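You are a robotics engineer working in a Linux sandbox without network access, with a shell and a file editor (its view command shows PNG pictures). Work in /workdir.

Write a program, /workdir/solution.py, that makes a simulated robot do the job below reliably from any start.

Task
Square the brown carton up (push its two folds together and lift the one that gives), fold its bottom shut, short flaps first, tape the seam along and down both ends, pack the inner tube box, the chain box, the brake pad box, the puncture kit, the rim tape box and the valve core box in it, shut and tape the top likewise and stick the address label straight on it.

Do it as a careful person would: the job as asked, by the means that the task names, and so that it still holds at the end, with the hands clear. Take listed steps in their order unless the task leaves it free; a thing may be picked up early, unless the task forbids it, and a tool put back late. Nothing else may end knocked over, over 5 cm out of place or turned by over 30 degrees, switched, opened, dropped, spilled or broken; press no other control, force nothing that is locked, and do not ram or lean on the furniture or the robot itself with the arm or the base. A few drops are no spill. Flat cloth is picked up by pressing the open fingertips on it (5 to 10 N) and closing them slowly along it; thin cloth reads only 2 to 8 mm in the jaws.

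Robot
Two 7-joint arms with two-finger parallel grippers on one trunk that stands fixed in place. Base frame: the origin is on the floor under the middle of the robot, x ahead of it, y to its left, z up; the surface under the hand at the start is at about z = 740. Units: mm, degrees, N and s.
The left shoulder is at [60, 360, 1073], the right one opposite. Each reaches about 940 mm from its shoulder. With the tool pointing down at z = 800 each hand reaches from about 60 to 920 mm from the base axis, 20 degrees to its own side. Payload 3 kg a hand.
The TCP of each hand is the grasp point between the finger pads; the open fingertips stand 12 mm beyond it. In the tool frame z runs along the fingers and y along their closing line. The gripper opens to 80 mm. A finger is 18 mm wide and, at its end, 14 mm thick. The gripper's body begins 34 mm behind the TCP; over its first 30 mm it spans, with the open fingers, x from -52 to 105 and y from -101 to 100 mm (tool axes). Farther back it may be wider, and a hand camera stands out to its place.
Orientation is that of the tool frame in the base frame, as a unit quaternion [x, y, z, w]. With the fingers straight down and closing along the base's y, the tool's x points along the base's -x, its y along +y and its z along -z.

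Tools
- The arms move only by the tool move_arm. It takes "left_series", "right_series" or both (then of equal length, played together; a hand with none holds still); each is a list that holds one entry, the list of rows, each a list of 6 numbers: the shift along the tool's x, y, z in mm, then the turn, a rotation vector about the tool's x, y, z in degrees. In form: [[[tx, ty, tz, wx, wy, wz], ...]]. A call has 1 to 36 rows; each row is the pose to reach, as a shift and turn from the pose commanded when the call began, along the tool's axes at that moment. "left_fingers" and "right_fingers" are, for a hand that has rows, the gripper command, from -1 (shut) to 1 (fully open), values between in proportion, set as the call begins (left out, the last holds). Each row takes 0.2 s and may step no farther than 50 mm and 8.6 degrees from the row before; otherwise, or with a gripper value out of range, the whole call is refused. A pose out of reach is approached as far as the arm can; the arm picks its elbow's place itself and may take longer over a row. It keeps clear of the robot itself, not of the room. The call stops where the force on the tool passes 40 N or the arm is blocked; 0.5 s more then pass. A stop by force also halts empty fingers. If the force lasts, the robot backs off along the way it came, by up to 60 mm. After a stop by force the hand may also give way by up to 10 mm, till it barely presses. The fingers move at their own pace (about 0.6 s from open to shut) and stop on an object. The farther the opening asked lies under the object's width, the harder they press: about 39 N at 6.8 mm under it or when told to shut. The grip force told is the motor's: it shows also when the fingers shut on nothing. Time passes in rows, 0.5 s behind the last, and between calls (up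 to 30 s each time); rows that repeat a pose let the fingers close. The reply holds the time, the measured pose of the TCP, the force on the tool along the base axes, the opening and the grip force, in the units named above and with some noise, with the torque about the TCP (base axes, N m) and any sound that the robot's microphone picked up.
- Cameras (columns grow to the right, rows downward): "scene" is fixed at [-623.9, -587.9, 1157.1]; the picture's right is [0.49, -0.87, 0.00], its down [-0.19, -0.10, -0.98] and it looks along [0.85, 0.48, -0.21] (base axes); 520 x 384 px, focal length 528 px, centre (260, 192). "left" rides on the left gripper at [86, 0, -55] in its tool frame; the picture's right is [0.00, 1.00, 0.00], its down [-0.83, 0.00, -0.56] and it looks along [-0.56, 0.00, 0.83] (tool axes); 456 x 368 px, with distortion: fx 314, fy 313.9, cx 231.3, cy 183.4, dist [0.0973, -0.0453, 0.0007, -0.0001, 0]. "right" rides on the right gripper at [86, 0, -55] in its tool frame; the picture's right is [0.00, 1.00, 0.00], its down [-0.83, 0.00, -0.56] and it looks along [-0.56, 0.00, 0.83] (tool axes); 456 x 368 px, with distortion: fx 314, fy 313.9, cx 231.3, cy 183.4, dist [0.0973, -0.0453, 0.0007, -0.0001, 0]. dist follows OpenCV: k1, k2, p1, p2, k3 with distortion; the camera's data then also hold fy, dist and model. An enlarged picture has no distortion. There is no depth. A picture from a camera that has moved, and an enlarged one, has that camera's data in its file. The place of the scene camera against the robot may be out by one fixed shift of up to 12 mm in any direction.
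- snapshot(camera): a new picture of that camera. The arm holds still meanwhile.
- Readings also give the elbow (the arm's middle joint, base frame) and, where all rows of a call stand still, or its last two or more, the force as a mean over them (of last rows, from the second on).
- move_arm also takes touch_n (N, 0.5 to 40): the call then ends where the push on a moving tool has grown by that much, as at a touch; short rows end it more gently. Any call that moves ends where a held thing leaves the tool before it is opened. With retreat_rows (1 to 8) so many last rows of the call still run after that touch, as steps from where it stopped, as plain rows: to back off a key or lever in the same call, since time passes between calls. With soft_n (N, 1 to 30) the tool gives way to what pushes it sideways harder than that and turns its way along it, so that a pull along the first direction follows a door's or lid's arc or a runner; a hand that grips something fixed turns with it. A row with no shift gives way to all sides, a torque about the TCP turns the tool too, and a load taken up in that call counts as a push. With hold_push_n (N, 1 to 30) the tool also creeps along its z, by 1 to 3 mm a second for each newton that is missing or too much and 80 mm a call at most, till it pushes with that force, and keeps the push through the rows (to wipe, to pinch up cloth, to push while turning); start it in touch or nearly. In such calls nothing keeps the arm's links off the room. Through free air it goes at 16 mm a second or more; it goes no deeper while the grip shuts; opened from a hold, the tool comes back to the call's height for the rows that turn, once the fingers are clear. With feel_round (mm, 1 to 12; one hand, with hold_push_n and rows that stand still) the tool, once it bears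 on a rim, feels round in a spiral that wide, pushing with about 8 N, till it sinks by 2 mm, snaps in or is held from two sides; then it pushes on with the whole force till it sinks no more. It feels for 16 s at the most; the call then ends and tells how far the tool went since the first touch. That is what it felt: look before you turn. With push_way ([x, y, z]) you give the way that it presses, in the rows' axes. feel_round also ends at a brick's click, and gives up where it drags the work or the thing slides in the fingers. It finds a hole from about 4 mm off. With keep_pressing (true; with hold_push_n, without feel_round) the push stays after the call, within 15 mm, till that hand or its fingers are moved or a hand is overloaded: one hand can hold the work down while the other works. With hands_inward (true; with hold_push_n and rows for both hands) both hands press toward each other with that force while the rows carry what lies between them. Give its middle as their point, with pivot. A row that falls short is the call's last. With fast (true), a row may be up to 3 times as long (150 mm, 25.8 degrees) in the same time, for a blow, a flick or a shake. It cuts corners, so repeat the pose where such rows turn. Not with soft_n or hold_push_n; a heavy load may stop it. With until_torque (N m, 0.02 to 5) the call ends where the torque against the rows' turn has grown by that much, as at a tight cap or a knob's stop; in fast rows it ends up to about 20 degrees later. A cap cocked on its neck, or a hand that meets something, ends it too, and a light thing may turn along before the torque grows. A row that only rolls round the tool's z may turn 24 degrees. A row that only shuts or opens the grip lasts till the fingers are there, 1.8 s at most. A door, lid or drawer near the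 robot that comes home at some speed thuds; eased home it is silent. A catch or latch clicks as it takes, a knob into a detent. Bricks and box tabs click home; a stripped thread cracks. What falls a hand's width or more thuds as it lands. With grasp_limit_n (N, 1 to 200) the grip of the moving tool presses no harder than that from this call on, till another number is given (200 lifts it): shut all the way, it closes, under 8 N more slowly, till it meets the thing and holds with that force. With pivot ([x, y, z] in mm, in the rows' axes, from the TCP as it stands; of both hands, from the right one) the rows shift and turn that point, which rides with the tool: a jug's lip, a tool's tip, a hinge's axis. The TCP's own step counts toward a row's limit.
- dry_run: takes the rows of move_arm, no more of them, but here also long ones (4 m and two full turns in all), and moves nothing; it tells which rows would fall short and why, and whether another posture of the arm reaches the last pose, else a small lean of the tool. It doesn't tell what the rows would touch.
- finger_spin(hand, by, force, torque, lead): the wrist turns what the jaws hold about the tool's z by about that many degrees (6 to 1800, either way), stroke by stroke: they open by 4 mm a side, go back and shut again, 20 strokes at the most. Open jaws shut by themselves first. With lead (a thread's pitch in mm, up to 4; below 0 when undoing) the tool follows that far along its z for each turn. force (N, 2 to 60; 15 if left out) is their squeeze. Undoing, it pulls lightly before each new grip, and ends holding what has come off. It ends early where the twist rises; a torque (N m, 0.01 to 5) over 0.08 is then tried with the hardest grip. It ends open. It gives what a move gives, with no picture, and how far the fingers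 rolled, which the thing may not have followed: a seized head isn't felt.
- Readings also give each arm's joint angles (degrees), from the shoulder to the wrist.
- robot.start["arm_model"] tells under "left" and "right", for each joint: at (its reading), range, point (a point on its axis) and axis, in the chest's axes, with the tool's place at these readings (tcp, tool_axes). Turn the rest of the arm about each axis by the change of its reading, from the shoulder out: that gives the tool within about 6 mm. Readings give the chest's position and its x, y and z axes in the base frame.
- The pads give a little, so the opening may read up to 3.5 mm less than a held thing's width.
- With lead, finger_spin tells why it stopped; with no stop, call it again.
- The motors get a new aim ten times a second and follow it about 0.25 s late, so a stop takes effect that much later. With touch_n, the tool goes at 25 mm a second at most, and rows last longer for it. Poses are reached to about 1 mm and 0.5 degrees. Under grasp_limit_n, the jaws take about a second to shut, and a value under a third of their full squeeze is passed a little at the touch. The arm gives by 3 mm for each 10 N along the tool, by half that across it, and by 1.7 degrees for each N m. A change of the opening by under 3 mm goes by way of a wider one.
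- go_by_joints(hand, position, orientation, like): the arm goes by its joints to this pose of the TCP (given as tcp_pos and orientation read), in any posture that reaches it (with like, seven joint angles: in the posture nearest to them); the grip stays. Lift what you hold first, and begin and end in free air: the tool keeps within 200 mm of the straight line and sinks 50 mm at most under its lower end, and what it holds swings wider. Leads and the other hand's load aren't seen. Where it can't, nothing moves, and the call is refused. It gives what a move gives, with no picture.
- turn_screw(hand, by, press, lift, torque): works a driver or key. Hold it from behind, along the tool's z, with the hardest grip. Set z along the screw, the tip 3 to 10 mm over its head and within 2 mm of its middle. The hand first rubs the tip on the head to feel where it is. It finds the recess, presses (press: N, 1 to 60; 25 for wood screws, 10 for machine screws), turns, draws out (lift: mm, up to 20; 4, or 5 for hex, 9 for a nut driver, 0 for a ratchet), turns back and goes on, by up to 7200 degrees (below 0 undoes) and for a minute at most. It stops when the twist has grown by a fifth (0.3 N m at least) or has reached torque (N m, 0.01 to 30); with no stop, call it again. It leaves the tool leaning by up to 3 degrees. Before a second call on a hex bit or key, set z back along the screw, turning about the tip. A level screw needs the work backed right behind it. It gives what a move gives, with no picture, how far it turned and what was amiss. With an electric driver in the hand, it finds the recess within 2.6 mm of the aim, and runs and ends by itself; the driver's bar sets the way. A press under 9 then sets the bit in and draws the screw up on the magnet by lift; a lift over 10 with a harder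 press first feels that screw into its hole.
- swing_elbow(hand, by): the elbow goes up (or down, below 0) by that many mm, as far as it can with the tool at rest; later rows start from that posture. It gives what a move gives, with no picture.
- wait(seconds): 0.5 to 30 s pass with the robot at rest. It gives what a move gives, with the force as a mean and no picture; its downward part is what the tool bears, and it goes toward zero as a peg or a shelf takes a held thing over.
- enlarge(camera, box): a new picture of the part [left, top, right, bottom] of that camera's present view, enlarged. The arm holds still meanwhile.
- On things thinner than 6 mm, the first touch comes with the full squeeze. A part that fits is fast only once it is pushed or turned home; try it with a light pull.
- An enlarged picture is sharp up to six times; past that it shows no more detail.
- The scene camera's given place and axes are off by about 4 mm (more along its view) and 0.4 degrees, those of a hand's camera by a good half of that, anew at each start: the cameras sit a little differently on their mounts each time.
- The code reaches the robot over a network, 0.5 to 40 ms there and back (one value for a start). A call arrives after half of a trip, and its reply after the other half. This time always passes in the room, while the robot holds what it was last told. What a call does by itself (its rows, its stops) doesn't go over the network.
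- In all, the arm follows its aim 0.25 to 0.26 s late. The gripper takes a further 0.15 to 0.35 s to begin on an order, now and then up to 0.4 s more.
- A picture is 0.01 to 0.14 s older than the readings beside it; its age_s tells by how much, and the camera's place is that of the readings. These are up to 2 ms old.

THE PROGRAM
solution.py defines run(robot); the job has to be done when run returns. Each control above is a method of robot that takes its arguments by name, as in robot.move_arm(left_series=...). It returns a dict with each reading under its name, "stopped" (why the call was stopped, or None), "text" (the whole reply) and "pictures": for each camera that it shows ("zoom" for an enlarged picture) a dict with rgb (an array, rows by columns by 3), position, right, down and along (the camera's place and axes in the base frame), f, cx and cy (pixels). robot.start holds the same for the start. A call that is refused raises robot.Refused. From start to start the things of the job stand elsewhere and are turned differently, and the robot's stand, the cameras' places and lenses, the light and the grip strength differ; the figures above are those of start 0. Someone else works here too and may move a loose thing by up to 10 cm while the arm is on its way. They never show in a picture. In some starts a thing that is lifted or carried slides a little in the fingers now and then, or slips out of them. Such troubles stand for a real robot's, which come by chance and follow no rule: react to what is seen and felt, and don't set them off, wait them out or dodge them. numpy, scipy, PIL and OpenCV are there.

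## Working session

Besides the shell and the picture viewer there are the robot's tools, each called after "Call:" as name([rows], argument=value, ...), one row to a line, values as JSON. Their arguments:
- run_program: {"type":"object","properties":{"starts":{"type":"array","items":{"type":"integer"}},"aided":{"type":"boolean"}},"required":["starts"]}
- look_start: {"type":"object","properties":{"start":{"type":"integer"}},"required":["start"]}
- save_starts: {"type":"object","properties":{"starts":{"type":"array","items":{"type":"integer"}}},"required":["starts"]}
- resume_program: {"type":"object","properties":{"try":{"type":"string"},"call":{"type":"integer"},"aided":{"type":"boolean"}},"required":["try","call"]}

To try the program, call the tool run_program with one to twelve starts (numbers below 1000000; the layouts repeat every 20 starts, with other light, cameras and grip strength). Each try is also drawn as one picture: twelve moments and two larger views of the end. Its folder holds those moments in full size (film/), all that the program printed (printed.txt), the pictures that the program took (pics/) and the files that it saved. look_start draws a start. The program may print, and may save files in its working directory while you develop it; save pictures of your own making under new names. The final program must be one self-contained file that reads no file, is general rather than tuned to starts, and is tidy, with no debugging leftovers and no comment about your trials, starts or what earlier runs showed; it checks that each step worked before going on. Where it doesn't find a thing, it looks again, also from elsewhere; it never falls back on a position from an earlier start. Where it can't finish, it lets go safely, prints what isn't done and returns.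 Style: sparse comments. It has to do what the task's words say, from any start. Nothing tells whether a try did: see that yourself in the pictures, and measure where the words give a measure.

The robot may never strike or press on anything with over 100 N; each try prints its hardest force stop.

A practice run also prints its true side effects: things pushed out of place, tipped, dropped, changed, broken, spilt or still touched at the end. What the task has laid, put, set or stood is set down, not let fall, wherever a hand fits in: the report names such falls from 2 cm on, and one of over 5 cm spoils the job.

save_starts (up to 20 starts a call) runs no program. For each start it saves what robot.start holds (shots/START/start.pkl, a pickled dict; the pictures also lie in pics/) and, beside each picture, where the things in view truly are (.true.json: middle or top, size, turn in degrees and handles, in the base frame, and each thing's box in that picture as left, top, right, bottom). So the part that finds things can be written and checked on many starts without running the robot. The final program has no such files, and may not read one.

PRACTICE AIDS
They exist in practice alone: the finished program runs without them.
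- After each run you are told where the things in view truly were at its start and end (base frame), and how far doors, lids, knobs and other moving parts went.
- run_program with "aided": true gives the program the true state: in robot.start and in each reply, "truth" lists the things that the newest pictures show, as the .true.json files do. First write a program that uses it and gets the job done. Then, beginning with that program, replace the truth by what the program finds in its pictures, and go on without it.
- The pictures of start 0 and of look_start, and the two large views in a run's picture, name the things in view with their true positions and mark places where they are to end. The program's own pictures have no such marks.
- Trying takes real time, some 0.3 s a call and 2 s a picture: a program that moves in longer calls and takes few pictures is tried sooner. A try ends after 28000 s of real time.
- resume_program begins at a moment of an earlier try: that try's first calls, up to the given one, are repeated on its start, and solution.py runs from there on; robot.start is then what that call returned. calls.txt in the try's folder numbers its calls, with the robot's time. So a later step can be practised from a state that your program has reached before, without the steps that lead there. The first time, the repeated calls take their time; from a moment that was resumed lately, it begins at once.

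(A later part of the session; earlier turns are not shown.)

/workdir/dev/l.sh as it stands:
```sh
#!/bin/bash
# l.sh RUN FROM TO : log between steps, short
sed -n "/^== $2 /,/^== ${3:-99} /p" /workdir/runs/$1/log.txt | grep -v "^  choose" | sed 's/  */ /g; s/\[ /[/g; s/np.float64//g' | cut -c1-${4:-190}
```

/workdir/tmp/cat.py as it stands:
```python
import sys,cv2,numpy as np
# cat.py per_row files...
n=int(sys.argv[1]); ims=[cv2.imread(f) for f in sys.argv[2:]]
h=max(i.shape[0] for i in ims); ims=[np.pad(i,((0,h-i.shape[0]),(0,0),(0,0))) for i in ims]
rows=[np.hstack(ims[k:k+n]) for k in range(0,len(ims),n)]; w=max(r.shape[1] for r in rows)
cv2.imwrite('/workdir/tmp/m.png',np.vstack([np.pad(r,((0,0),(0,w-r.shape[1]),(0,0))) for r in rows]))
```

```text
truly, at the end (base frame, mm): brown carton middle [556.0, 35.0, 792.0], turned -162.0 degrees; address label middle [551.0, 78.0, 845.0], turned -72.0 degrees; brown carton front top flap middle [544.0, 71.0, 843.0], turned to 90.2 degrees (shut 90.0, open 0.0); brown carton back top flap middle [520.0, 144.0, 843.0], turned to 90.1 degrees (shut 90.0, open 0.0); brown carton right top flap middle [462.0, 85.0, 839.0], turned to 89.9 degrees (shut 90.0, open 0.0); brown carton left top flap middle [602.0, 130.0, 839.0], turned to 89.9 degrees (shut 90.0, open 0.0); brown carton back wall middle [508.0, 181.0, 792.0], turned to 90.3 degrees (shut 90.0, open 0.0); brown carton right wall middle [425.0, 74.0, 792.0], turned to 89.7 degrees (shut 90.0, open 0.0); brown carton left wall middle [639.0, 142.0, 792.0], turned to 89.7 degrees (shut 90.0, open 0.0); red tape gun middle [536.0, -231.0, 769.0], turned 6.0 degrees; sprocket spacer middle [603.0, 505.0, 755.0], turned -90.0 degrees; sprocket spacer middle [678.0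, 505.0, 755.0], turned -90.0 degrees
truly, parts that move: brown carton back top flap turns from 90 (shut) to 0 (open) degrees: 0 at the start, -119.9 to 90.3 on the way, 90.1 at the end; brown carton back wall turns from 90 (shut) to 0 (open) degrees: 178 at the start, 45.2 to 178 on the way, 90.3 at the end; brown carton left bottom flap turns from 90 (shut) to 0 (open) degrees: 0 at the start, 0 to 160.9 on the way, 89.7 at the end; brown carton right wall turns from 90 (shut) to 0 (open) degrees: 2 at the start, 2 to 134.8 on the way, 89.7 at the end; brown carton left wall turns from 90 (shut) to 0 (open) degrees: 2 at the start, 2 to 134.8 on the way, 89.7 at the end; brown carton front top flap turns from 90 (shut) to 0 (open) degrees: 0 at the start, -117.6 to 90.3 on the way, 90.2 at the end; brown carton back bottom flap turns from 90 (shut) to 0 (open) degrees: 0 at the start, 0 to 90.3 on the way, 90 at the end; brown carton left top flap turns from 90 (shut) to 0 (open) degrees: 0 at the start, -123.5 to 133.4 on the way, 89.9 at the end
open the top flaps: stopped in row 2 (left hand): the force on the tool passed its limit at 40 N (the readings are from after the stop); the commanded pose is now the measured one

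start 439: the program ran to its end; ended at 801 s after 470 calls; force stops 0; side effects: none; picture: runs/093_start439/film.png
truly, at the start (base frame, mm): brown carton middle [468.0, -6.0, 742.0], turned -74.0 degrees; inner tube box middle [367.0, 181.0, 761.0], turned -21.0 degrees; brown carton inside top [425.0, -18.0, 818.0], turned -74.0 degrees; chain box middle [392.0, 327.0, 754.0], turned -167.0 degrees; brake pad box middle [490.0, 229.0, 755.0], turned -118.0 degrees; puncture kit middle [651.0, 139.0, 751.0], turned 78.0 degrees; rim tape box middle [646.0, 28.0, 752.0], turned 59.0 degrees; valve core box middle [618.0, 269.0, 752.0], turned -134.0 degrees; address label middle [499.0, -519.0, 815.0], turned -85.0 degrees; sprocket spacer middle [603.0, 405.0, 755.0], turned -90.0 degrees; red tape gun middle [497.0, -330.0, 769.0], turned -9.0 degrees; brown carton back wall middle [509.0, -150.0, 751.0], turned to 178.0 degrees (shut 90.0, open 0.0); brown carton left top flap middle [540.0, 51.0, 748.0], turned to 0.0 degrees (shut 90.0, open 0.0); brown carton back bottom flap middle [423.0, -175.0, 751.0], turned to 0.0 degrees (shut 90.0, open 0.0); brown carton right bottom flap middle [436.0, -207.0, 744.0], turned to -0.0 degrees (shut 90.0, open 0.0); brown carton left wall middle [458.0, 27.0, 748.0], turned to 2.0 degrees (shut 90.0, open 0.0)
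truly, at the end (base frame, mm): brown carton middle [555.0, -46.0, 792.0], turned -164.0 degrees; address label middle [552.0, -2.0, 845.0], turned -74.0 degrees; brown carton back top flap middle [519.0, 64.0, 843.0], turned to 90.1 degrees (shut 90.0, open 0.0); brown carton front top flap middle [544.0, -10.0, 843.0], turned to 90.2 degrees (shut 90.0, open 0.0); brown carton left top flap middle [603.0, 47.0, 839.0], turned to 89.9 degrees (shut 90.0, open 0.0); brown carton right top flap middle [461.0, 7.0, 839.0], turned to 89.9 degrees (shut 90.0, open 0.0); brown carton back wall middle [508.0, 100.0, 792.0], turned to 91.6 degrees (shut 90.0, open 0.0); brown carton left wall middle [639.0, 58.0, 792.0], turned to 88.4 degrees (shut 90.0, open 0.0); brown carton right wall middle [424.0, -4.0, 792.0], turned to 88.4 degrees (shut 90.0, open 0.0); red tape gun middle [500.0, -331.0, 769.0], turned -9.0 degrees; sprocket spacer middle [603.0, 405.0, 755.0], turned -90.0 degrees; leaflet middle [864.0, -91.0, 873.0], turned -97.0 degrees; sprocket spacer middle [678.0, 405.0, 755.0], turned -90.0 degrees
truly, parts that move: brown carton back wall turns from 90 (shut) to 0 (open) degrees: 178 at the start, 45.7 to 178 on the way, 91.6 at the end; brown carton left top flap turns from 90 (shut) to 0 (open) degrees: 0 at the start, -126.1 to 136.6 on the way, 89.9 at the end; brown carton back bottom flap turns from 90 (shut) to 0 (open) degrees: 0 at the start, 0 to 90 on the way, 90 at the end; brown carton right bottom flap turns from 90 (shut) to 0 (open) degrees: -0 at the start, -0 to 166 on the way, 89.7 at the end; brown carton left wall turns from 90 (shut) to 0 (open) degrees: 2 at the start, 2 to 134.3 on the way, 88.4 at the end; brown carton front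 top flap turns from 90 (shut) to 0 (open) degrees: 0 at the start, -117.8 to 90.5 on the way, 90.2 at the end; brown carton back top flap turns from 90 (shut) to 0 (open) degrees: 0 at the start, -117.8 to 90.3 on the way, 90.1 at the end; brown carton left bottom flap turns from 90 (shut) to 0 (open) degrees: 0 at the start, 0 to 160.9 on the way, 89.7 at the end

start 440: the program ran to its end; ended at 629 s after 372 calls; force stops 1, the hardest at 40 N; side effects: none; picture: runs/093_start440/film.png
truly, at the start (base frame, mm): brown carton middle [389.0, 147.0, 742.0], turned -82.0 degrees; inner tube box middle [421.0, 313.0, 761.0], turned 8.0 degrees; brown carton inside top [345.0, 141.0, 818.0], turned -82.0 degrees; chain box middle [358.0, 434.0, 754.0], turned 53.0 degrees; brake pad box middle [566.0, 285.0, 755.0], turned 120.0 degrees; puncture kit middle [524.0, 440.0, 751.0], turned -152.0 degrees; rim tape box middle [671.0, 271.0, 752.0], turned 128.0 degrees; valve core box middle [679.0, 371.0, 752.0], turned 153.0 degrees; address label middle [441.0, -360.0, 815.0], turned -85.0 degrees; brown carton back top flap middle [499.0, 12.0, 751.0], turned to 0.0 degrees (shut 90.0, open 0.0); brown carton back wall middle [411.0, -1.0, 751.0], turned to 178.0 degrees (shut 90.0, open 0.0); brown carton front top flap middle [477.0, 160.0, 742.0], turned to 0.0 degrees (shut 90.0, open 0.0); brown carton left top flap middle [468.0, 195.0, 748.0], turned to 0.0 degrees (shut 90.0, open 0.0); brown carton left wall middle [384.0, 182.0, 748.0], turned to 2.0 degrees (shut 90.0, open 0.0); brown carton back bottom flap middle [323.0, -14.0, 751.0], turned to 0.0 degrees (shut 90.0, open 0.0); brown carton left bottom flap middle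 [300.0, 170.0, 748.0], turned to 0.0 degrees (shut 90.0, open 0.0)
truly, at the end (base frame, mm): brown carton middle [508.0, 23.0, 792.0], turned -92.0 degrees; inner tube box middle [428.0, 29.0, 764.0], turned -1.0 degrees; chain box middle [424.0, 21.0, 799.0], turned -1.0 degrees; brake pad box middle [457.0, 77.0, 762.0], turned 178.0 degrees; puncture kit middle [456.0, -32.0, 758.0], turned -4.0 degrees; rim tape box middle [386.0, -36.0, 759.0], turned 86.0 degrees; valve core box middle [389.0, 76.0, 759.0], turned 180.0 degrees; address label middle [441.0, -360.0, 815.0], turned -85.0 degrees; brown carton left top flap middle [435.0, 99.0, 847.0], turned to 78.8 degrees (shut 90.0, open 0.0); brown carton right top flap middle [428.0, -49.0, 847.0], turned to 77.8 degrees (shut 90.0, open 0.0); brown carton front top flap middle [543.0, 21.0, 860.0], turned to -64.2 degrees (shut 90.0, open 0.0); brown carton back top flap middle [320.0, 29.0, 859.0], turned to -65.4 degrees (shut 90.0, open 0.0); brown carton left wall middle [436.0, 137.0, 792.0], turned to 89.2 degrees (shut 90.0, open 0.0); brown carton right wall middle [427.0, -87.0, 792.0], turned to 89.2 degrees (shut 90.0, open 0.0); red tape gun middle [497.0, -196.0, 769.0], turned -4.0 degrees; brown carton back wall middle [355.0, 27.0, 792.0], turned to 90.8 degrees (shut 90.0, open 0.0)
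truly, parts that move: brown carton back top flap turns from 90 (shut) to 0 (open) degrees: 0 at the start, -120.3 to 1.2 on the way, -65.4 at the end; brown carton back wall turns from 90 (shut) to 0 (open) degrees: 178 at the start, 45 to 178 on the way, 90.8 at the end; brown carton front top flap turns from 90 (shut) to 0 (open) degrees: 0 at the start, -117.4 to 0.5 on the way, -64.2 at the end; brown carton left top flap turns from 90 (shut) to 0 (open) degrees: 0 at the start, -128.3 to 134.3 on the way, 78.8 at the end; brown carton left wall turns from 90 (shut) to 0 (open) degrees: 2 at the start, 2 to 135 on the way, 89.2 at the end; brown carton back bottom flap turns from 90 (shut) to 0 (open) degrees: 0 at the start, 0 to 90.2 on the way, 89.9 at the end; brown carton left bottom flap turns from 90 (shut) to 0 (open) degrees: 0 at the start, 0 to 162 on the way, 89.7 at the end; brown carton front bottom flap turns from 90 (shut) to 0 (open) degrees: 0 at the start, 0 to 90.3 on the way, 90.1 at the end
open the top flaps: stopped in row 2 (right hand): the force on the tool passed its limit at 40 N (the readings are from after the stop); the commanded pose is now the measured one
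fold the short top flaps: the short flaps do not stay down
fold the short top flaps: the short flaps do not stay down
fold the short top flaps: the short flaps do not stay down
fold the short top flaps: the short flaps do not stay down
fold the short top flaps: the short flaps do not stay down

start 443: the program ran to its end; ended at 901 s after 524 calls; force stops 0; side effects: none; picture: runs/093_start443/film.png
truly, at the start (base frame, mm): brown carton middle [477.0, 198.0, 742.0], turned -87.0 degrees; inner tube box middle [482.0, 362.0, 761.0], turned 3.0 degrees; brown carton inside top [432.0, 196.0, 818.0], turned -87.0 degrees; chain box middle [464.0, 495.0, 754.0], turned 89.0 degrees; brake pad box middle [741.0, 302.0, 755.0], turned -36.0 degrees; puncture kit middle [718.0, 463.0, 751.0], turned 20.0 degrees; rim tape box middle [586.0, 461.0, 752.0], turned 33.0 degrees; valve core box middle [612.0, 376.0, 752.0], turned 157.0 degrees; address label middle [470.0, -314.0, 815.0], turned -80.0 degrees; brown carton back bottom flap middle [395.0, 44.0, 751.0], turned to 0.0 degrees (shut 90.0, open 0.0); brown carton right bottom flap middle [401.0, 9.0, 744.0], turned to -0.0 degrees (shut 90.0, open 0.0); brown carton back wall middle [484.0, 48.0, 751.0], turned to 178.0 degrees (shut 90.0, open 0.0); brown carton right wall middle [485.0, 13.0, 744.0], turned to 2.0 degrees (shut 90.0, open 0.0); brown carton front bottom flap middle [388.0, 193.0, 742.0], turned to 0.0 degrees (shut 90.0, open 0.0); brown carton back top flap middle [573.0, 52.0, 751.0], turned to 0.0 degrees (shut 90.0, open 0.0); brown carton right top flap middle [570.0, 17.0, 744.0], turned to -0.0 degrees (shut 90.0, open 0.0)
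truly, at the end (base frame, mm): brown carton middle [527.0, 107.0, 792.0], turned -168.0 degrees; address label middle [515.0, 146.0, 845.0], turned -78.0 degrees; brown carton front top flap middle [519.0, 144.0, 843.0], turned to 90.0 degrees (shut 90.0, open 0.0); brown carton back top flap middle [498.0, 218.0, 843.0], turned to 89.9 degrees (shut 90.0, open 0.0); brown carton right top flap middle [436.0, 167.0, 839.0], turned to 89.7 degrees (shut 90.0, open 0.0); brown carton left top flap middle [581.0, 195.0, 839.0], turned to 89.7 degrees (shut 90.0, open 0.0); brown carton back wall middle [490.0, 256.0, 792.0], turned to 92.1 degrees (shut 90.0, open 0.0); brown carton right wall middle [399.0, 158.0, 792.0], turned to 87.9 degrees (shut 90.0, open 0.0); brown carton left wall middle [618.0, 205.0, 792.0], turned to 87.9 degrees (shut 90.0, open 0.0); red tape gun middle [588.0, -132.0, 769.0], turned -12.0 degrees
truly, parts that move: brown carton back bottom flap turns from 90 (shut) to 0 (open) degrees: 0 at the start, 0 to 90.3 on the way, 90 at the end; brown carton right bottom flap turns from 90 (shut) to 0 (open) degrees: -0 at the start, -0 to 163 on the way, 89.7 at the end; brown carton back wall turns from 90 (shut) to 0 (open) degrees: 178 at the start, 45 to 178 on the way, 92.1 at the end; brown carton right wall turns from 90 (shut) to 0 (open) degrees: 2 at the start, 2 to 135 on the way, 87.9 at the end; brown carton front bottom flap turns from 90 (shut) to 0 (open) degrees: 0 at the start, 0 to 90.3 on the way, 90 at the end; brown carton back top flap turns from 90 (shut) to 0 (open) degrees: 0 at the start, -114.7 to 90.1 on the way, 89.9 at the end; brown carton right top flap turns from 90 (shut) to 0 (open) degrees: -0 at the start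, -121.8 to 135.6 on the way, 89.7 at the end; brown carton left bottom flap turns from 90 (shut) to 0 (open) degrees: 0 at the start, 0 to 162.6 on the way, 89.7 at the end
square the carton: the squared carton is not to be seen
pack the puncture kit: stopped in row 7 (left hand): the held thing left the tool; the commanded pose is now the measured one

start 450: the program ran to its end; ended at 766 s after 480 calls; force stops 0; side effects: none; picture: runs/093_start450/film.png
truly, at the start (base frame, mm): brown carton middle [517.0, 91.0, 742.0], turned -87.0 degrees; inner tube box middle [454.0, 287.0, 761.0], turned 22.0 degrees; brown carton inside top [473.0, 89.0, 818.0], turned -87.0 degrees; chain box middle [464.0, 405.0, 754.0], turned 116.0 degrees; brake pad box middle [619.0, 280.0, 755.0], turned -121.0 degrees; puncture kit middle [743.0, 306.0, 751.0], turned 57.0 degrees; rim tape box middle [691.0, 189.0, 752.0], turned -67.0 degrees; valve core box middle [562.0, 428.0, 752.0], turned 51.0 degrees; address label middle [471.0, -412.0, 815.0], turned -84.0 degrees; brown carton back wall middle [526.0, -58.0, 751.0], turned to 178.0 degrees (shut 90.0, open 0.0); brown carton back top flap middle [614.0, -53.0, 751.0], turned to 0.0 degrees (shut 90.0, open 0.0); brown carton back bottom flap middle [437.0, -63.0, 751.0], turned to 0.0 degrees (shut 90.0, open 0.0); brown carton front top flap middle [606.0, 96.0, 742.0], turned to 0.0 degrees (shut 90.0, open 0.0); brown carton left wall middle [515.0, 127.0, 748.0], turned to 2.0 degrees (shut 90.0, open 0.0); brown carton left top flap middle [600.0, 131.0, 748.0], turned to 0.0 degrees (shut 90.0, open 0.0); brown carton front bottom flap middle [429.0, 87.0, 742.0], turned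 to 0.0 degrees (shut 90.0, open 0.0)
truly, at the end (base frame, mm): brown carton middle [540.0, 59.0, 792.0], turned -162.0 degrees; chain box middle [516.0, 137.0, 799.0], turned 109.0 degrees; address label middle [471.0, -412.0, 815.0], turned -84.0 degrees; brown carton back top flap middle [501.0, 181.0, 872.0], turned to 41.1 degrees (shut 90.0, open 0.0); brown carton front top flap middle [532.0, 84.0, 871.0], turned to 43.4 degrees (shut 90.0, open 0.0); brown carton right top flap middle [446.0, 109.0, 842.0], turned to 86.3 degrees (shut 90.0, open 0.0); brown carton left top flap middle [587.0, 154.0, 841.0], turned to 86.5 degrees (shut 90.0, open 0.0); brown carton back wall middle [493.0, 205.0, 792.0], turned to 90.3 degrees (shut 90.0, open 0.0); red tape gun middle [488.0, -94.0, 767.0], turned -52.0 degrees; brown carton right wall middle [410.0, 98.0, 792.0], turned to 89.7 degrees (shut 90.0, open 0.0); brown carton left wall middle [623.0, 166.0, 792.0], turned to 89.7 degrees (shut 90.0, open 0.0); brown carton back bottom flap middle [505.0, 169.0, 742.0], turned to 90.0 degrees (shut 90.0, open 0.0); sprocket spacer middle [653.0, 505.0, 755.0], turned -90.0 degrees
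truly, parts that move: brown carton back wall turns from 90 (shut) to 0 (open) degrees: 178 at the start, 45.7 to 178 on the way, 90.3 at the end; brown carton back top flap turns from 90 (shut) to 0 (open) degrees: 0 at the start, -117.6 to 90.3 on the way, 41.1 at the end; brown carton back bottom flap turns from 90 (shut) to 0 (open) degrees: 0 at the start, 0 to 90.3 on the way, 90 at the end; brown carton front top flap turns from 90 (shut) to 0 (open) degrees: 0 at the start, -114.5 to 90.3 on the way, 43.4 at the end; brown carton left wall turns from 90 (shut) to 0 (open) degrees: 2 at the start, 2 to 134.3 on the way, 89.7 at the end; brown carton left top flap turns from 90 (shut) to 0 (open) degrees: 0 at the start, -125.1 to 133 on the way, 86.5 at the end; brown carton front bottom flap turns from 90 (shut) to 0 (open) degrees: 0 at the start, 0 to 90.3 on the way, 90 at the end; brown carton left bottom flap turns from 90 (shut) to 0 (open) degrees: 0 at the start, 0 to 165 on the way, 89.7 at the end
tape the top: stopped in row 2 (right hand): the held thing left the tool; the commanded pose is now the measured one
tape the top: the tape gun is not to be seen
tape the top: the tape gun is not to be seen
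tape the top: the tape gun is not to be seen
tape the top: the tape gun is not to be seen

start 452: the program ran to its end; ended at 583 s after 368 calls; force stops 1, the hardest at 40 N; side effects: none; picture: runs/093_start452/film.png
truly, at the start (base frame, mm): brown carton middle [389.0, 35.0, 742.0], turned -76.0 degrees; inner tube box middle [337.0, 233.0, 761.0], turned -1.0 degrees; brown carton inside top [346.0, 24.0, 818.0], turned -76.0 degrees; chain box middle [337.0, 345.0, 754.0], turned 37.0 degrees; brake pad box middle [599.0, 81.0, 755.0], turned -121.0 degrees; puncture kit middle [481.0, 350.0, 751.0], turned -135.0 degrees; rim tape box middle [460.0, 236.0, 752.0], turned -105.0 degrees; valve core box middle [653.0, 254.0, 752.0], turned 71.0 degrees; address label middle [454.0, -465.0, 815.0], turned -77.0 degrees; sprocket spacer middle [553.0, 455.0, 755.0], turned -90.0 degrees; brown carton back top flap middle [511.0, -90.0, 751.0], turned to 0.0 degrees (shut 90.0, open 0.0); brown carton back wall middle [425.0, -111.0, 751.0], turned to 178.0 degrees (shut 90.0, open 0.0); sprocket spacer middle [628.0, 455.0, 755.0], turned -90.0 degrees; brown carton front top flap middle [475.0, 56.0, 742.0], turned to 0.0 degrees (shut 90.0, open 0.0); brown carton back bottom flap middle [339.0, -132.0, 751.0], turned to 0.0 degrees (shut 90.0, open 0.0); twelve-tooth sprocket middle [563.0, 540.0, 756.0], turned -90.0 degrees
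truly, at the end (base frame, mm): brown carton middle [508.0, 1.0, 866.0], turned -159.0 degrees; inner tube box middle [337.0, 233.0, 761.0], turned -1.0 degrees; brown carton inside top [535.0, -71.0, 911.0], turned -159.0 degrees; chain box middle [337.0, 345.0, 754.0], turned 37.0 degrees; brake pad box middle [599.0, 81.0, 755.0], turned -121.0 degrees; puncture kit middle [481.0, 350.0, 751.0], turned -135.0 degrees; rim tape box middle [460.0, 236.0, 752.0], turned -105.0 degrees; valve core box middle [653.0, 254.0, 752.0], turned 71.0 degrees; address label middle [454.0, -465.0, 815.0], turned -77.0 degrees; brown carton front bottom flap middle [521.0, -35.0, 917.0], turned to 90.3 degrees (shut 90.0, open 0.0); brown carton back bottom flap middle [546.0, -108.0, 917.0], turned to 90.1 degrees (shut 90.0, open 0.0); brown carton left bottom flap middle [602.0, -45.0, 913.0], turned to 90.0 degrees (shut 90.0, open 0.0); brown carton right bottom flap middle [465.0, -98.0, 913.0], turned to 90.0 degrees (shut 90.0, open 0.0); brown carton back wall middle [559.0, -144.0, 866.0], turned to 91.2 degrees (shut 90.0, open 0.0); brown carton left wall middle [638.0, -32.0, 866.0], turned to 88.8 degrees (shut 90.0, open 0.0); brown carton right wall middle [429.0, -111.0, 866.0], turned to 88.8 degrees (shut 90.0, open 0.0)
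truly, parts that move: brown carton back top flap turns from 90 (shut) to 0 (open) degrees: 0 at the start, 0 to 2.4 on the way, 0.6 at the end; brown carton back wall turns from 90 (shut) to 0 (open) degrees: 178 at the start, 45.8 to 178 on the way, 91.2 at the end; brown carton front top flap turns from 90 (shut) to 0 (open) degrees: 0 at the start, 0 to 1.5 on the way, 0.6 at the end; brown carton back bottom flap turns from 90 (shut) to 0 (open) degrees: 0 at the start, -4.8 to 90.3 on the way, 90.1 at the end; brown carton right bottom flap turns from 90 (shut) to 0 (open) degrees: -0 at the start, -0 to 161.1 on the way, 90 at the end; brown carton right top flap turns from 90 (shut) to 0 (open) degrees: -0 at the start, -0 to -0 on the way, 0 at the end; brown carton left top flap turns from 90 (shut) to 0 (open) degrees: 0 at the start, 0 to 0 on the way, 0 at the end; brown carton left wall turns from 90 (shut) to 0 (open) degrees: 2 at the start, 2 to 134.2 on the way, 88.8 at the end
tape the bottom: the tape gun has turned in the fingers
tape the bottom: stopped in row 18 (right hand): the held thing left the tool; the commanded pose is now the measured one
tape the bottom: stopped in row 3 (right hand): the force on the tool passed its limit at 40 N (the readings are from after the stop); the commanded pose is now the measured one
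tape the bottom: the right hand fell short of a pose
tape the bottom: the tape does not run along the seam and down both ends
```

```bash
cd /workdir; grep -h " inside " runs/093_start4{21,22,25,33}/log.txt | cut -c1-100 | head -12; echo; dev/l.sh 093_start440 8 9 170 | grep -v "^==" | head -12; dev/l.sh 093_start440 15 99 170 | grep "find_\|PRINT" | head -8; ls runs/093_start440 | grep "v3[2-4].*png"
```

```text
  301 inside green=1297 yellow=1 None=517 red=0 blue=0
  316 inside green=1257 yellow=1265 None=992 red=0 blue=0
  331 inside green=1239 yellow=1219 None=2355 red=0 blue=0
  346 inside green=1241 yellow=1226 None=2566 red=1885 blue=0
  361 inside green=1177 yellow=1172 None=4089 red=1930 blue=3601
  376 inside green=1121 yellow=1118 None=7878 red=1733 blue=371
  211 inside green=1154 yellow=0 None=959 red=0 blue=0
  226 inside green=1071 yellow=1560 None=1109 red=0 blue=0
  241 inside green=1039 yellow=1446 None=2538 red=0 blue=0
  256 inside green=1062 yellow=1537 None=2905 red=1844 blue=0
  271 inside green=1004 yellow=1496 None=4329 red=1836 blue=3487
  287 inside green=999 yellow=1353 None=8268 red=1831 blue=406

 186 move 323s l [368 20 959] F[-0.4 0.2 -0.1] g27 [-7, -18, 60, 154, -18, 19, 70] r [489 21 962] F[-0.6 -0.2 0.8] g26 [16, 26, 23, 101, 7, 77, -144] 
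 187 move 324s l [369 20 990] F[-0.4 -1.1 -0.9] g27 
 188 go_b 326s l [367 20 989] F[-0.9 -0.1 0.3] g27 [49, -13, 2, 151, -42, 31, 85] 
 189 move 328s l [368 19 909] F[0.4 -0.1 0.4] g27 r [488 21 909] F[-0.6 -0.6 1.3] g26 
 190 move 332s l [299 19 833] F[-1.5 1.1 4.9] g27 [47, 8, 4, 153, -54, 15, 103] r [559 22 833] F[-0.6 0. 5.4] g26 [19, 40, 19, 98, -4, 56, -143] 
 191 move 333s l [309 19 891] F[0.4 -0.2 0.3] g26 r [549 22 889] F[-0.4 -0.2 -0.6] g26 
 192 move 337s l [427 114 959] F[0.4 -0.9 -0.3] g26 [96, -32, -73, 156, -13, 23, -56] r [428 -76 961] F[0.5 0. -0.7] g26 [13, -8, 22, 149, 51, 33, -97] 
 193 move 338s l [428 116 910] F[0.3 0. 0.4] g26 [109, -28, -88, 156, -10, 15, -61] r [428 -76 913] F[-0.9 -0.3 1.5] g26 [14, -1, 22, 149, 57, 26, -104] stopped in row 2 
PRINT open the top flaps: stopped in row 2 (right hand): the force on the tool passed its limit at 40 N (the readings are from after the stop); the commanded pose is now 
 194 move 339s r [429 -86 985] F[-0.3 0.1 0.3] g26 
 195 move 341s l [428 126 985] F[0.2 0.4 0.1] g26 
 196 move 344s l [429 186 1107] F[0.9 0.7 0.2] g80 r [428 -145 1105] F[0. -0.6 -0.4] g80 
 308 find_carton [432.6 25.2 88.2 -0.4 -71.4 -63.1 -60.3 -56.7] 0.9s
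 315 find_carton [437. 23.3 87.8 -0.1 68.5 45. -62.6 -56.2] 0.9s
PRINT fold the short top flaps: the short flaps do not stay down
 320 find_carton [437.1 23.2 87.7 -0.1 67.2 45.5 -62.9 -56.1] 0.4s
 327 find_carton [436.5 23.4 87.6 -0.2 68.5 45.7 -63. -56.4] 0.4s
PRINT fold the short top flaps: the short flaps do not stay down
 332 find_carton [437.3 23.3 87.8 -0.2 67. 45.7 -62.7 -56.4] 0.4s
 340 find_carton [436.8 23.1 87.7 -0.2 68.6 45.9 -62.6 -56.6] 0.4s
v320_carton.png
v327_carton.png
v332_carton.png
v340_carton.png
v345_carton.png
```

```bash
cd /workdir; dev/l.sh 093_start437 7 9 170 | tail -28 | head -12; echo; dev/l.sh 093_start422 20 99 170 | head -36
```

```text
 174 move 292s l [455 233 849] F[-6.5 13. 3.5] g80 r [518 -16 849] F[6.1 -12.3 -0.1] g80 
 175 move 300s l [465 145 930] F[0.8 15.6 0.1] g80 [1, 16, 1, 146, 96, 88, -39] r [482 -106 928] F[0. -14.3 -2. ] g80 [-4, 21, 10, 138, 90, 85, -34] 
 176 move 304s l [470 108 936] F[1.3 14.2 -0.6] g80 [8, 4, 7, 145, 89, 59, 34] r [468 -149 936] F[-1.9 -14. -0.9] g80 [-1, 3, 10, 146, 83, 63, 34] 
 177 move 305s l [468 107 831] F[1.8 15.7 -1. ] g80 r [467 -150 831] F[-1.1 -15.4 -1. ] g80 
 178 move 307s l [469 107 825] F[1.5 14.3 3.4] g80 r [467 -150 825] F[-0.8 -12.2 2.5] g80 
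 179 move 308s l [467 131 824] F[-0.1 0.2 -1.4] g80 r [466 -174 824] F[0.4 0.3 0.6] g80 
 180 move 315s l [468 142 1082] F[-0.4 0.6 -0.2] g80 [12, -16, 13, 134, 12, 61, -56] r [467 -186 1082] F[-0.7 0.7 -0.4] g80 [5, -19, 14, 137, 14, 62, -63] 
 181 move 316s l [468 143 1106] F[0. 0.7 -1. ] g80 r [468 -187 1105] F[-0.2 0.1 -0.2] g80 
 183 find_carton [464.1 -22.5 92. 1.2 -1.2 -6.2 2.2 1. ] 0.2s
== 8 open the top flaps (call 183, 316s)
 184 move 320s l [403 -25 961] F[-0.6 0.4 0.7] g26 [-36, -23, 89, 144, 0, 21, 58] r [523 -20 961] F[0.6 1.2 -1. ] g26 [13, 26, 22, 99, 5, 79, -149] 
 185 move 322s l [404 -25 918] F[0.6 -0.1 0.1] g26 [-49, -25, 104, 144, 1, 15, 60] r [524 -19 919] F[-0.5 0.1 0.3] g26 [13, 30, 22, 100, 4, 75, -150] stopped in row 2 (le

== 20 stick the label on (call 410, 709s)
 411 move 712s r [386 -412 983] F[0.4 0. 0.2] g80 [16, -29, -25, 157, -14, 59, 3] 
 412 find_label [422.2 -411.9 -0.1] 0.1s
 413 go_b 715s r [405 -420 912] F[0. 0.2 -0.1] g80 [-34, -8, 2, 162, 74, 60, -17] 
 414 move 718s r [373 -419 824] F[0.5 -0.1 0.3] g44 [-34, 8, 0, 161, 81, 57, -36] 
 415 move 719s r [374 -420 824] F[-0.4 0.2 0.1] g24 T[1 -2 0] 
 416 move 720s r [376 -420 830] F[0.8 0. -0.4] g14 
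 417 move 722s r [378 -420 839] F[-0.1 1.1 0.2] g7 
 418 move 723s r [386 -420 849] F[0.6 -0.8 0.7] g11 
 419 move 724s r [389 -420 852] F[-0.8 -0.3 0.4] g10 
 420 move 729s r [420 -422 1041] F[-0.5 -0.9 0.2] g9 [-35, -28, 2, 159, 63, 70, 6] 
 421 move 733s l [457 270 985] F[0.3 0.6 -0.2] g10 [25, -20, -26, 159, 65, 43, -124] 
 422 move 734s l [457 269 950] F[-0.6 0.9 0.4] g10 
 423 move 739s r [488 78 950] F[-0.4 -0.4 0.5] g9 [0, 20, 47, 125, 111, 18, -10] 
 424 move 744s r [450 65 882] F[-0.4 -0.3 0.6] g9 [2, 25, 44, 128, 118, 18, -17] 
 425 move 745s l [505 114 874] F[-0.5 0.5 0.6] g10 
 426 move 747s l [506 115 859] F[-0.8 -0.7 10.5] g10 
 427 move 749s r [450 65 882] F[0.3 -0.2 -0.4] g26 
 428 move 753s r [448 2 884] F[-0.4 -0.2 0.1] g26 [-5, 18, 44, 137, 112, 26, -14] 
 429 move 754s l [506 115 919] F[-0.2 -0.4 0.4] g10 r [448 2 1033] F[-0.2 0.1 -0.5] g26 
 430 move 759s l [468 280 1086] F[0.3 -0.1 0.2] g80 [17, -24, -6, 141, -1, 62, -78] r [468 -50 1088] F[-0.2 -0.9 0.1] g80 [-12, -11, 46, 125, 10, 62, -61] 
 431 go_b 762s r [467 -50 1086] F[0.1 0. -0.4] g80 [36, -7, 1, 125, 2, 61, -54] 
 433 find_label None 0.1s
 434 move 764s l [549 291 1126] F[0.4 0. 0.3] g80 r [386 -61 1126] F[0.3 0. -0.6] g80 
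 436 find_label None 0.1s
 437 move 766s l [401 298 1127] F[0.8 0.7 -0.2] g80 r [534 -67 1125] F[-0.6 -0.6 0.1] g80 
 439 find_label None 0.1s
PRINT stick the label on: the label is not to be seen on the carton
 440 move 767s r [534 -67 1147] F[-0.3 0.4 -1. ] g80 
 441 move 768s l [400 297 1147] F[1.1 -0.7 -0.5] g80 
 442 move 769s l [469 280 1106] F[-0.4 -1. 0.3] g80 r [467 -50 1107] F[-1. -0.9 0.2] g80 
 444 find_carton [467.5 114.8 18.1 -2.6 90. 90. 76.7 103.9] 0.3s
 445 move 770s l [467 280 1087] F[-0.8 -0.4 1.2] g80 r [469 -51 1086] F[-0.8 0. -0.2] g80 
 447 find_label None 0.1s
 448 move 772s l [548 291 1126] F[-0.8 -0.7 0.4] g80 r [386 -61 1125] F[-0.2 0.3 -0.7] g80 
 450 find_label None 0.1s
```

View /workdir/runs/093_start440/v320_carton.png

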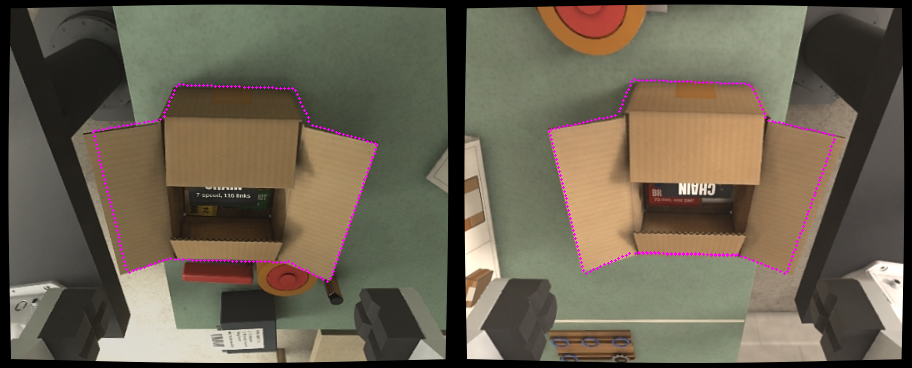

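```bash
cd /workdir; for d in runs/09[0-3]_*; do sed -n '/^== 16 /,/^== 17 /p' $d/log.txt | grep find_carton | head -1 | tr -d '[]' | awk '{printf "%d/%d ", $7,$8}'; done; echo; echo; for d in runs/09[0-3]_*; do sed -n '/^== 20 /,/^== 21 /p' $d/log.txt | grep " move " | sed -n 5,8p | grep -o " g[0-9]*" | tr -d '\ng'; echo -n " |"; done
```

```text
70/69 69/69 72/68 69/69 68/68 71/69 70/71 70/70 68/69 72/69 72/69 68/68 71/68 72/70 68/68 68/69 68/68 67/69 72/70 68/69 70/69 72/70 72/69 68/69 72/68 68/68 72/68 72/72 71/69 68/69 70/70 70/68 70/69 68/69 72/69 71/71 70/69 72/71 71/70 68/69 72/69 67/69 68/45 70/69 72/69 

 8 8 0 0 | 8 8 0 1 | 8 8 0 0 | 8 8 0 0 | 9 9 0 0 | 8 8 0 0 | 8 8 0 0 | 8 6 0 0 | 8 7 0 0 | | 8 8 0 0 | 8 7 0 0 | 8 8 0 0 | 8 7 0 0 | 8 6 0 0 | 8 8 1 1 | 8 8 0 0 | 8 7 0 0 | 8 8 0 0 | 8 8 0 0 | 8 7 0 0 | 8 8 0 0 | 8 8 0 0 | | 8 7 0 0 | 8 8 0 0 | 8 8 0 0 | 8 7 0 0 | 8 7 0 0 | 8 7 1 0 | 8 8 0 0 | 8 8 0 0 | 8 8 0 0 | 8 8 1 1 | 8 6 0 0 | 8 7 0 0 | 8 8 0 0 | 7 11 10 9 | 8 7 1 1 | 8 8 0 0 | 8 7 0 0 | 8 7 0 0 | 8 8 0 0 | 8 8 0 0 | | 8 8 0 0 | | |
```

```bash
cd /workdir; ls runs/093_start450 | grep "gun.png" | tr '\n' ' '; dev/l.sh 093_start450 19 99 150 | sed -n 2,30p; python3 tmp/cat.py 2 runs/093_start422/v433_label.png runs/093_start450/$(ls runs/093_start450 | grep "carton.png" | tail -1)
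```

```text
v085_gun.png v087_gun.png v338_gun.png v340_gun.png v357_gun.png v359_gun.png v369_gun.png v388_gun.png v390_gun.png v400_gun.png v419_gun.png v421_gun.png v431_gun.png v450_gun.png v452_gun.png v462_gun.png  335 move 582s l [516 296 1135] F[-0.3 0.4 0.7] g80 
 336 move 586s r [536 -243 966] F[0.4 0. -0.2] g50 [44, -3, -28, 140, -18, 40, 39] 
 337 move 587s r [536 -244 882] F[0.2 0.5 1.2] g50 
 338 find_gun [692.1 -307.6 -10.1 0. 0. ] 0.1s
 339 move 588s r [533 -245 880] F[-0.6 0.5 0.5] g50 
 340 find_gun [691. -307.8 -10.2 0. 0. ] 0.2s
 341 move 589s r [522 -242 815] F[0. 0.3 -0.1] g50 
 342 move 592s r [522 -243 770] F[0.8 -0.1 -0.8] g50 
 343 move 593s r [522 -243 770] F[0.4 0.8 -0.1] g30 
 344 move 594s r [535 -245 770] F[0.5 0.1 -0.1] g30 
 345 move 596s r [536 -244 773] F[1. 1.1 5. ] g22 T[-31 0 1] 
 347 move 601s r [534 -246 1070] F[-0.2 -0.2 -0.2] g0 [13, 19, -7, 94, 15, 112, 16] 
 347 SOUND ['heard: thud']
 348 move 602s l [516 296 1135] F[0.1 0.4 -0.3] g80 [20, -18, -11, 128, -2, 69, -81] r [535 -244 1070] F[0. 0.8 -0.2] g0 [13, 19, -7, 94, 15, 112, 16]
PRINT tape the top: stopped in row 2 (right hand): the held thing left the tool; the commanded pose is now the measured one
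 349 move 603s r [548 -248 1084] F[0.5 -0.6 0.2] g0 
 350 move 604s l [516 296 1155] F[-0.6 -0.6 -0.4] g80 
 351 move 608s l [518 295 1106] F[0.9 -0.2 0. ] g80 [19, -17, -11, 131, -2, 65, -81] r [517 -34 1107] F[-0.3 -0.3 0. ] g80 [25, 0, 10, 113, 2, 66, -56
 353 find_carton [516.5 130.4 18.4 -1.9 86. 80.5 43.2 46.1] 0.3s
 354 move 609s l [514 295 1135] F[0. 0.5 -0.8] g80 
 355 move 613s r [463 -232 960] F[0.4 -1. -0.7] g50 [10, -14, 9, 153, -9, 35, 37] 
 356 move 614s r [464 -231 881] F[-0.7 1.3 0.5] g50 
 357 find_gun None 0.6s
 358 move 616s r [464 -234 1069] F[0.1 0.8 -0.1] g80 
 359 find_gun None 0.8s
 360 move 620s l [383 330 1141] F[0.6 0.3 0.6] g80 [4, -29, 1, 134, 2, 94, 4] r [380 -300 1141] F[-0.2 -0.8 -0.1] g80 [14, -29, -4, 134, 2, 94, 10] 
 363 move 623s l [548 331 1121] F[0.5 -0.1 0.4] g80 r [548 -301 1121] F[0.3 0. -0.1] g80 
 366 move 626s l [545 17 1120] F[0.8 0.8 -0.3] g80 [19, 12, 16, 96, 2, 81, 35] 
 368 move 628s l [384 21 1140] F[-0.1 0.4 -0.4] g80 
```

View /workdir/tmp/m.png

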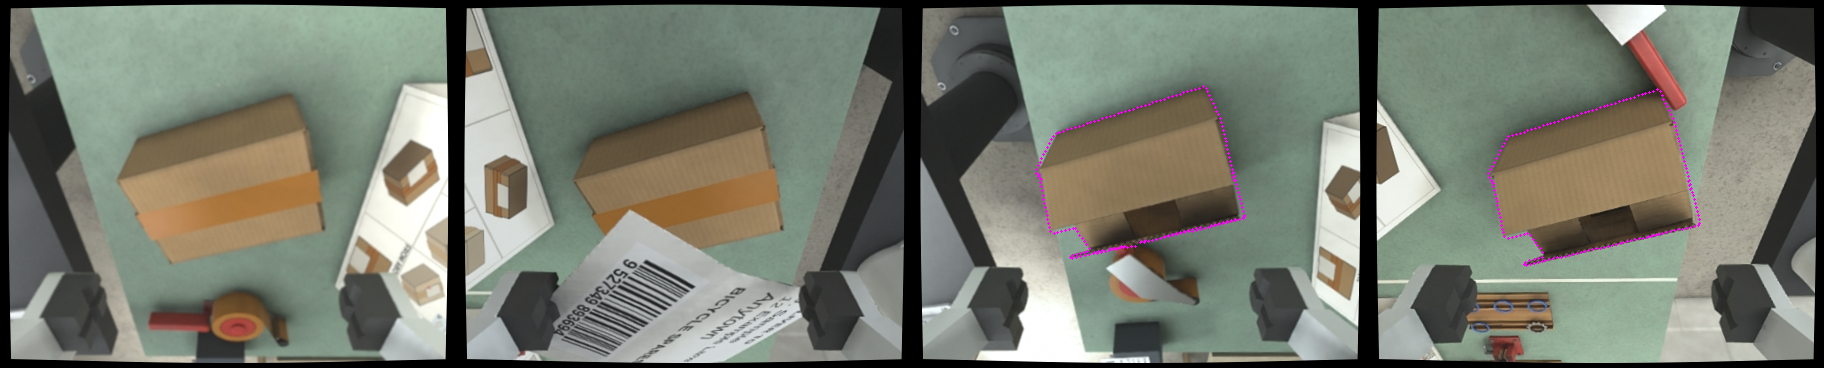

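```bash
cd /workdir; dev/l.sh 093_start452 6 99 130 | grep -v "^ R \|move.* l \[\|find_gun None" | awk 'NR>9' | grep -v "T\[.*\] $" | head -60
```

```text
 92 move 158s r [398 -301 772] F[0.2 0.2 -0.2] g50 
 93 move 159s r [398 -301 773] F[-0.1 0.6 0.2] g30 
 94 move 160s r [412 -303 773] F[-0.2 -0.6 0.3] g30 
PRINT tape the bottom: the tape gun has turned in the fingers
 111 SOUND ['heard: thud']
PRINT tape the bottom: stopped in row 18 (right hand): the held thing left the tool; the commanded pose is now the measured one
 112 move 202s r [401 -296 1060] F[-0.8 1.2 -0.8] g0 [5, -40, 8, 159, 0, 55, 13] 
 116 find_carton [535.1 -91.5 20.4 1.7 87.9 89.2 50.9 50.3] 0.7s
 118 move 211s r [406 -301 1037] F[0.8 -0.6 -0.4] g50 [5, -38, 7, 161, -1, 49, 12] 
 119 move 212s r [406 -301 1067] F[0. -0.5 0.2] g50 
 120 go_b 214s r [405 -300 1067] F[0.8 -0.3 -0.3] g50 [47, -46, -32, 156, -33, 64, 38] 
 121 move 216s r [406 -301 883] F[0.4 -0.1 0.8] g50 
 122 find_gun [571.1 -388. -5.1 0. 0. ] 0.2s
 123 move 218s r [405 -338 1042] F[0.1 -0.6 -0.3] g50 
 124 move 220s r [405 -341 878] F[0. 0.2 -0.2] g50 
 125 find_gun [571.9 -388.2 -5.1 0. 0. ] 0.1s
 plan [534. -110. 24.] cost 11.4 1.0s
 127 move 223s r [408 -340 881] F[0.8 0.8 -0.1] g50 
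 128 find_gun [571.5 -388.1 -5. 0. 0. ] 0.2s
 129 move 224s r [408 -341 882] F[-0.6 0.8 -1.2] g50 
 130 find_gun [571.3 -388.2 -5.1 0. 0. ] 0.2s
 131 move 226s r [472 -320 1033] F[0.1 -0.1 -0.4] g60 
 132 move 228s r [471 -323 831] F[-0.8 -0.9 0.3] g60 
PRINT tape the bottom: stopped in row 3 (right hand): the force on the tool passed its limit at 40 N (the readings are from after 
 135 move 234s r [472 -322 1061] F[0.1 -1. 0.1] g60 [55, -33, -46, 143, -26, 64, 31] 
 138 go_b 241s r [535 -256 1144] F[0. -0.1 -0.5] g80 [12, -13, 0, 123, 2, 70, -79] 
 140 find_carton [535.1 -91.6 20.5 1.7 87.9 89.2 50.9 50.7] 0.3s
 142 move 246s r [408 -341 1044] F[0.5 0.6 0.8] g50 [-7, -39, 15, 160, -4, 52, 13] 
 143 move 246s r [406 -340 1074] F[0.4 0.1 -0.2] g50 
 144 go_b 249s r [407 -341 1074] F[-0.7 0. 0.6] g50 [43, -46, -30, 154, -38, 70, 40] 
 145 move 250s r [406 -340 881] F[-0.1 0.2 -0.1] g50 
 146 find_gun [572.1 -387.8 -4.9 0. 0. ] 0.1s
 147 move 251s r [408 -341 880] F[-0.1 0.2 -0.8] g50 
 148 find_gun [572. -387.8 -5. 0. 0. ] 0.1s
 plan [534. -110. 24.] cost 11.4 0.9s
 149 move 253s r [407 -341 882] F[-0.3 -0.1 -0.4] g50 
 150 find_gun [572.3 -387.9 -4.9 0. 0. ] 0.2s
 151 move 254s r [407 -341 881] F[0.3 0.2 -1. ] g50 
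 152 find_gun [572.1 -387.9 -5. 0. 0. ] 0.2s
 153 move 256s r [473 -323 1031] F[0.9 -0.3 -0.3] g60 
 154 move 258s r [474 -322 831] F[-0.9 -0.2 0.6] g60 
 156 move 262s r [474 -322 806] F[2.3 -1.5 9.6] g60 
 157 move 265s r [470 -280 806] F[1.7 -4.4 9.8] g60 [58, 18, -40, 150, 37, 19, -14] 
 158 move 266s r [468 -279 851] F[-0.2 -0.1 0.8] g60 
 159 move 268s r [408 -303 1036] F[0.4 -0.4 0. ] g50 
 160 move 270s r [407 -302 881] F[-0.3 0.4 0.2] g50 
 161 find_gun [574.4 -339.2 -0.2 0. 0. ] 0.1s
 162 move 271s r [407 -306 880] F[-0.6 -0.8 0.9] g50 
 163 find_gun [574.2 -339. -0.1 0. 0. ] 0.2s
 164 move 272s r [398 -306 816] F[-0.2 0. -0.3] g50 
 165 move 274s r [398 -305 772] F[0.3 -0.9 0.4] g50 
 166 move 276s r [397 -304 771] F[-0.3 0.5 -0.9] g30 
 167 move 277s r [411 -304 771] F[-0.2 0.3 -1. ] g30 
 G droop 0.8 None grip 40.6 [57.8 0.2 -17. ]
 213 SOUND ['heard: snap']
 227 move 358s r [286 -184 1034] F[-0.3 3.7 33.7] g26 
PRINT tape the bottom: the right hand fell short of a pose
 228 move 361s r [297 -168 1212] F[-0.4 -0.2 -4.3] g25 [-4, -47, -2, 161, 76, 105, 8] 
 231 move 366s r [296 -168 1212] F[-0.5 -0.1 -4.2] g26 
 232 go_b 368s r [297 -169 1212] F[0. 0. -4.2] g25 [-40, -53, 23, 160, 86, 129, 4] 
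```

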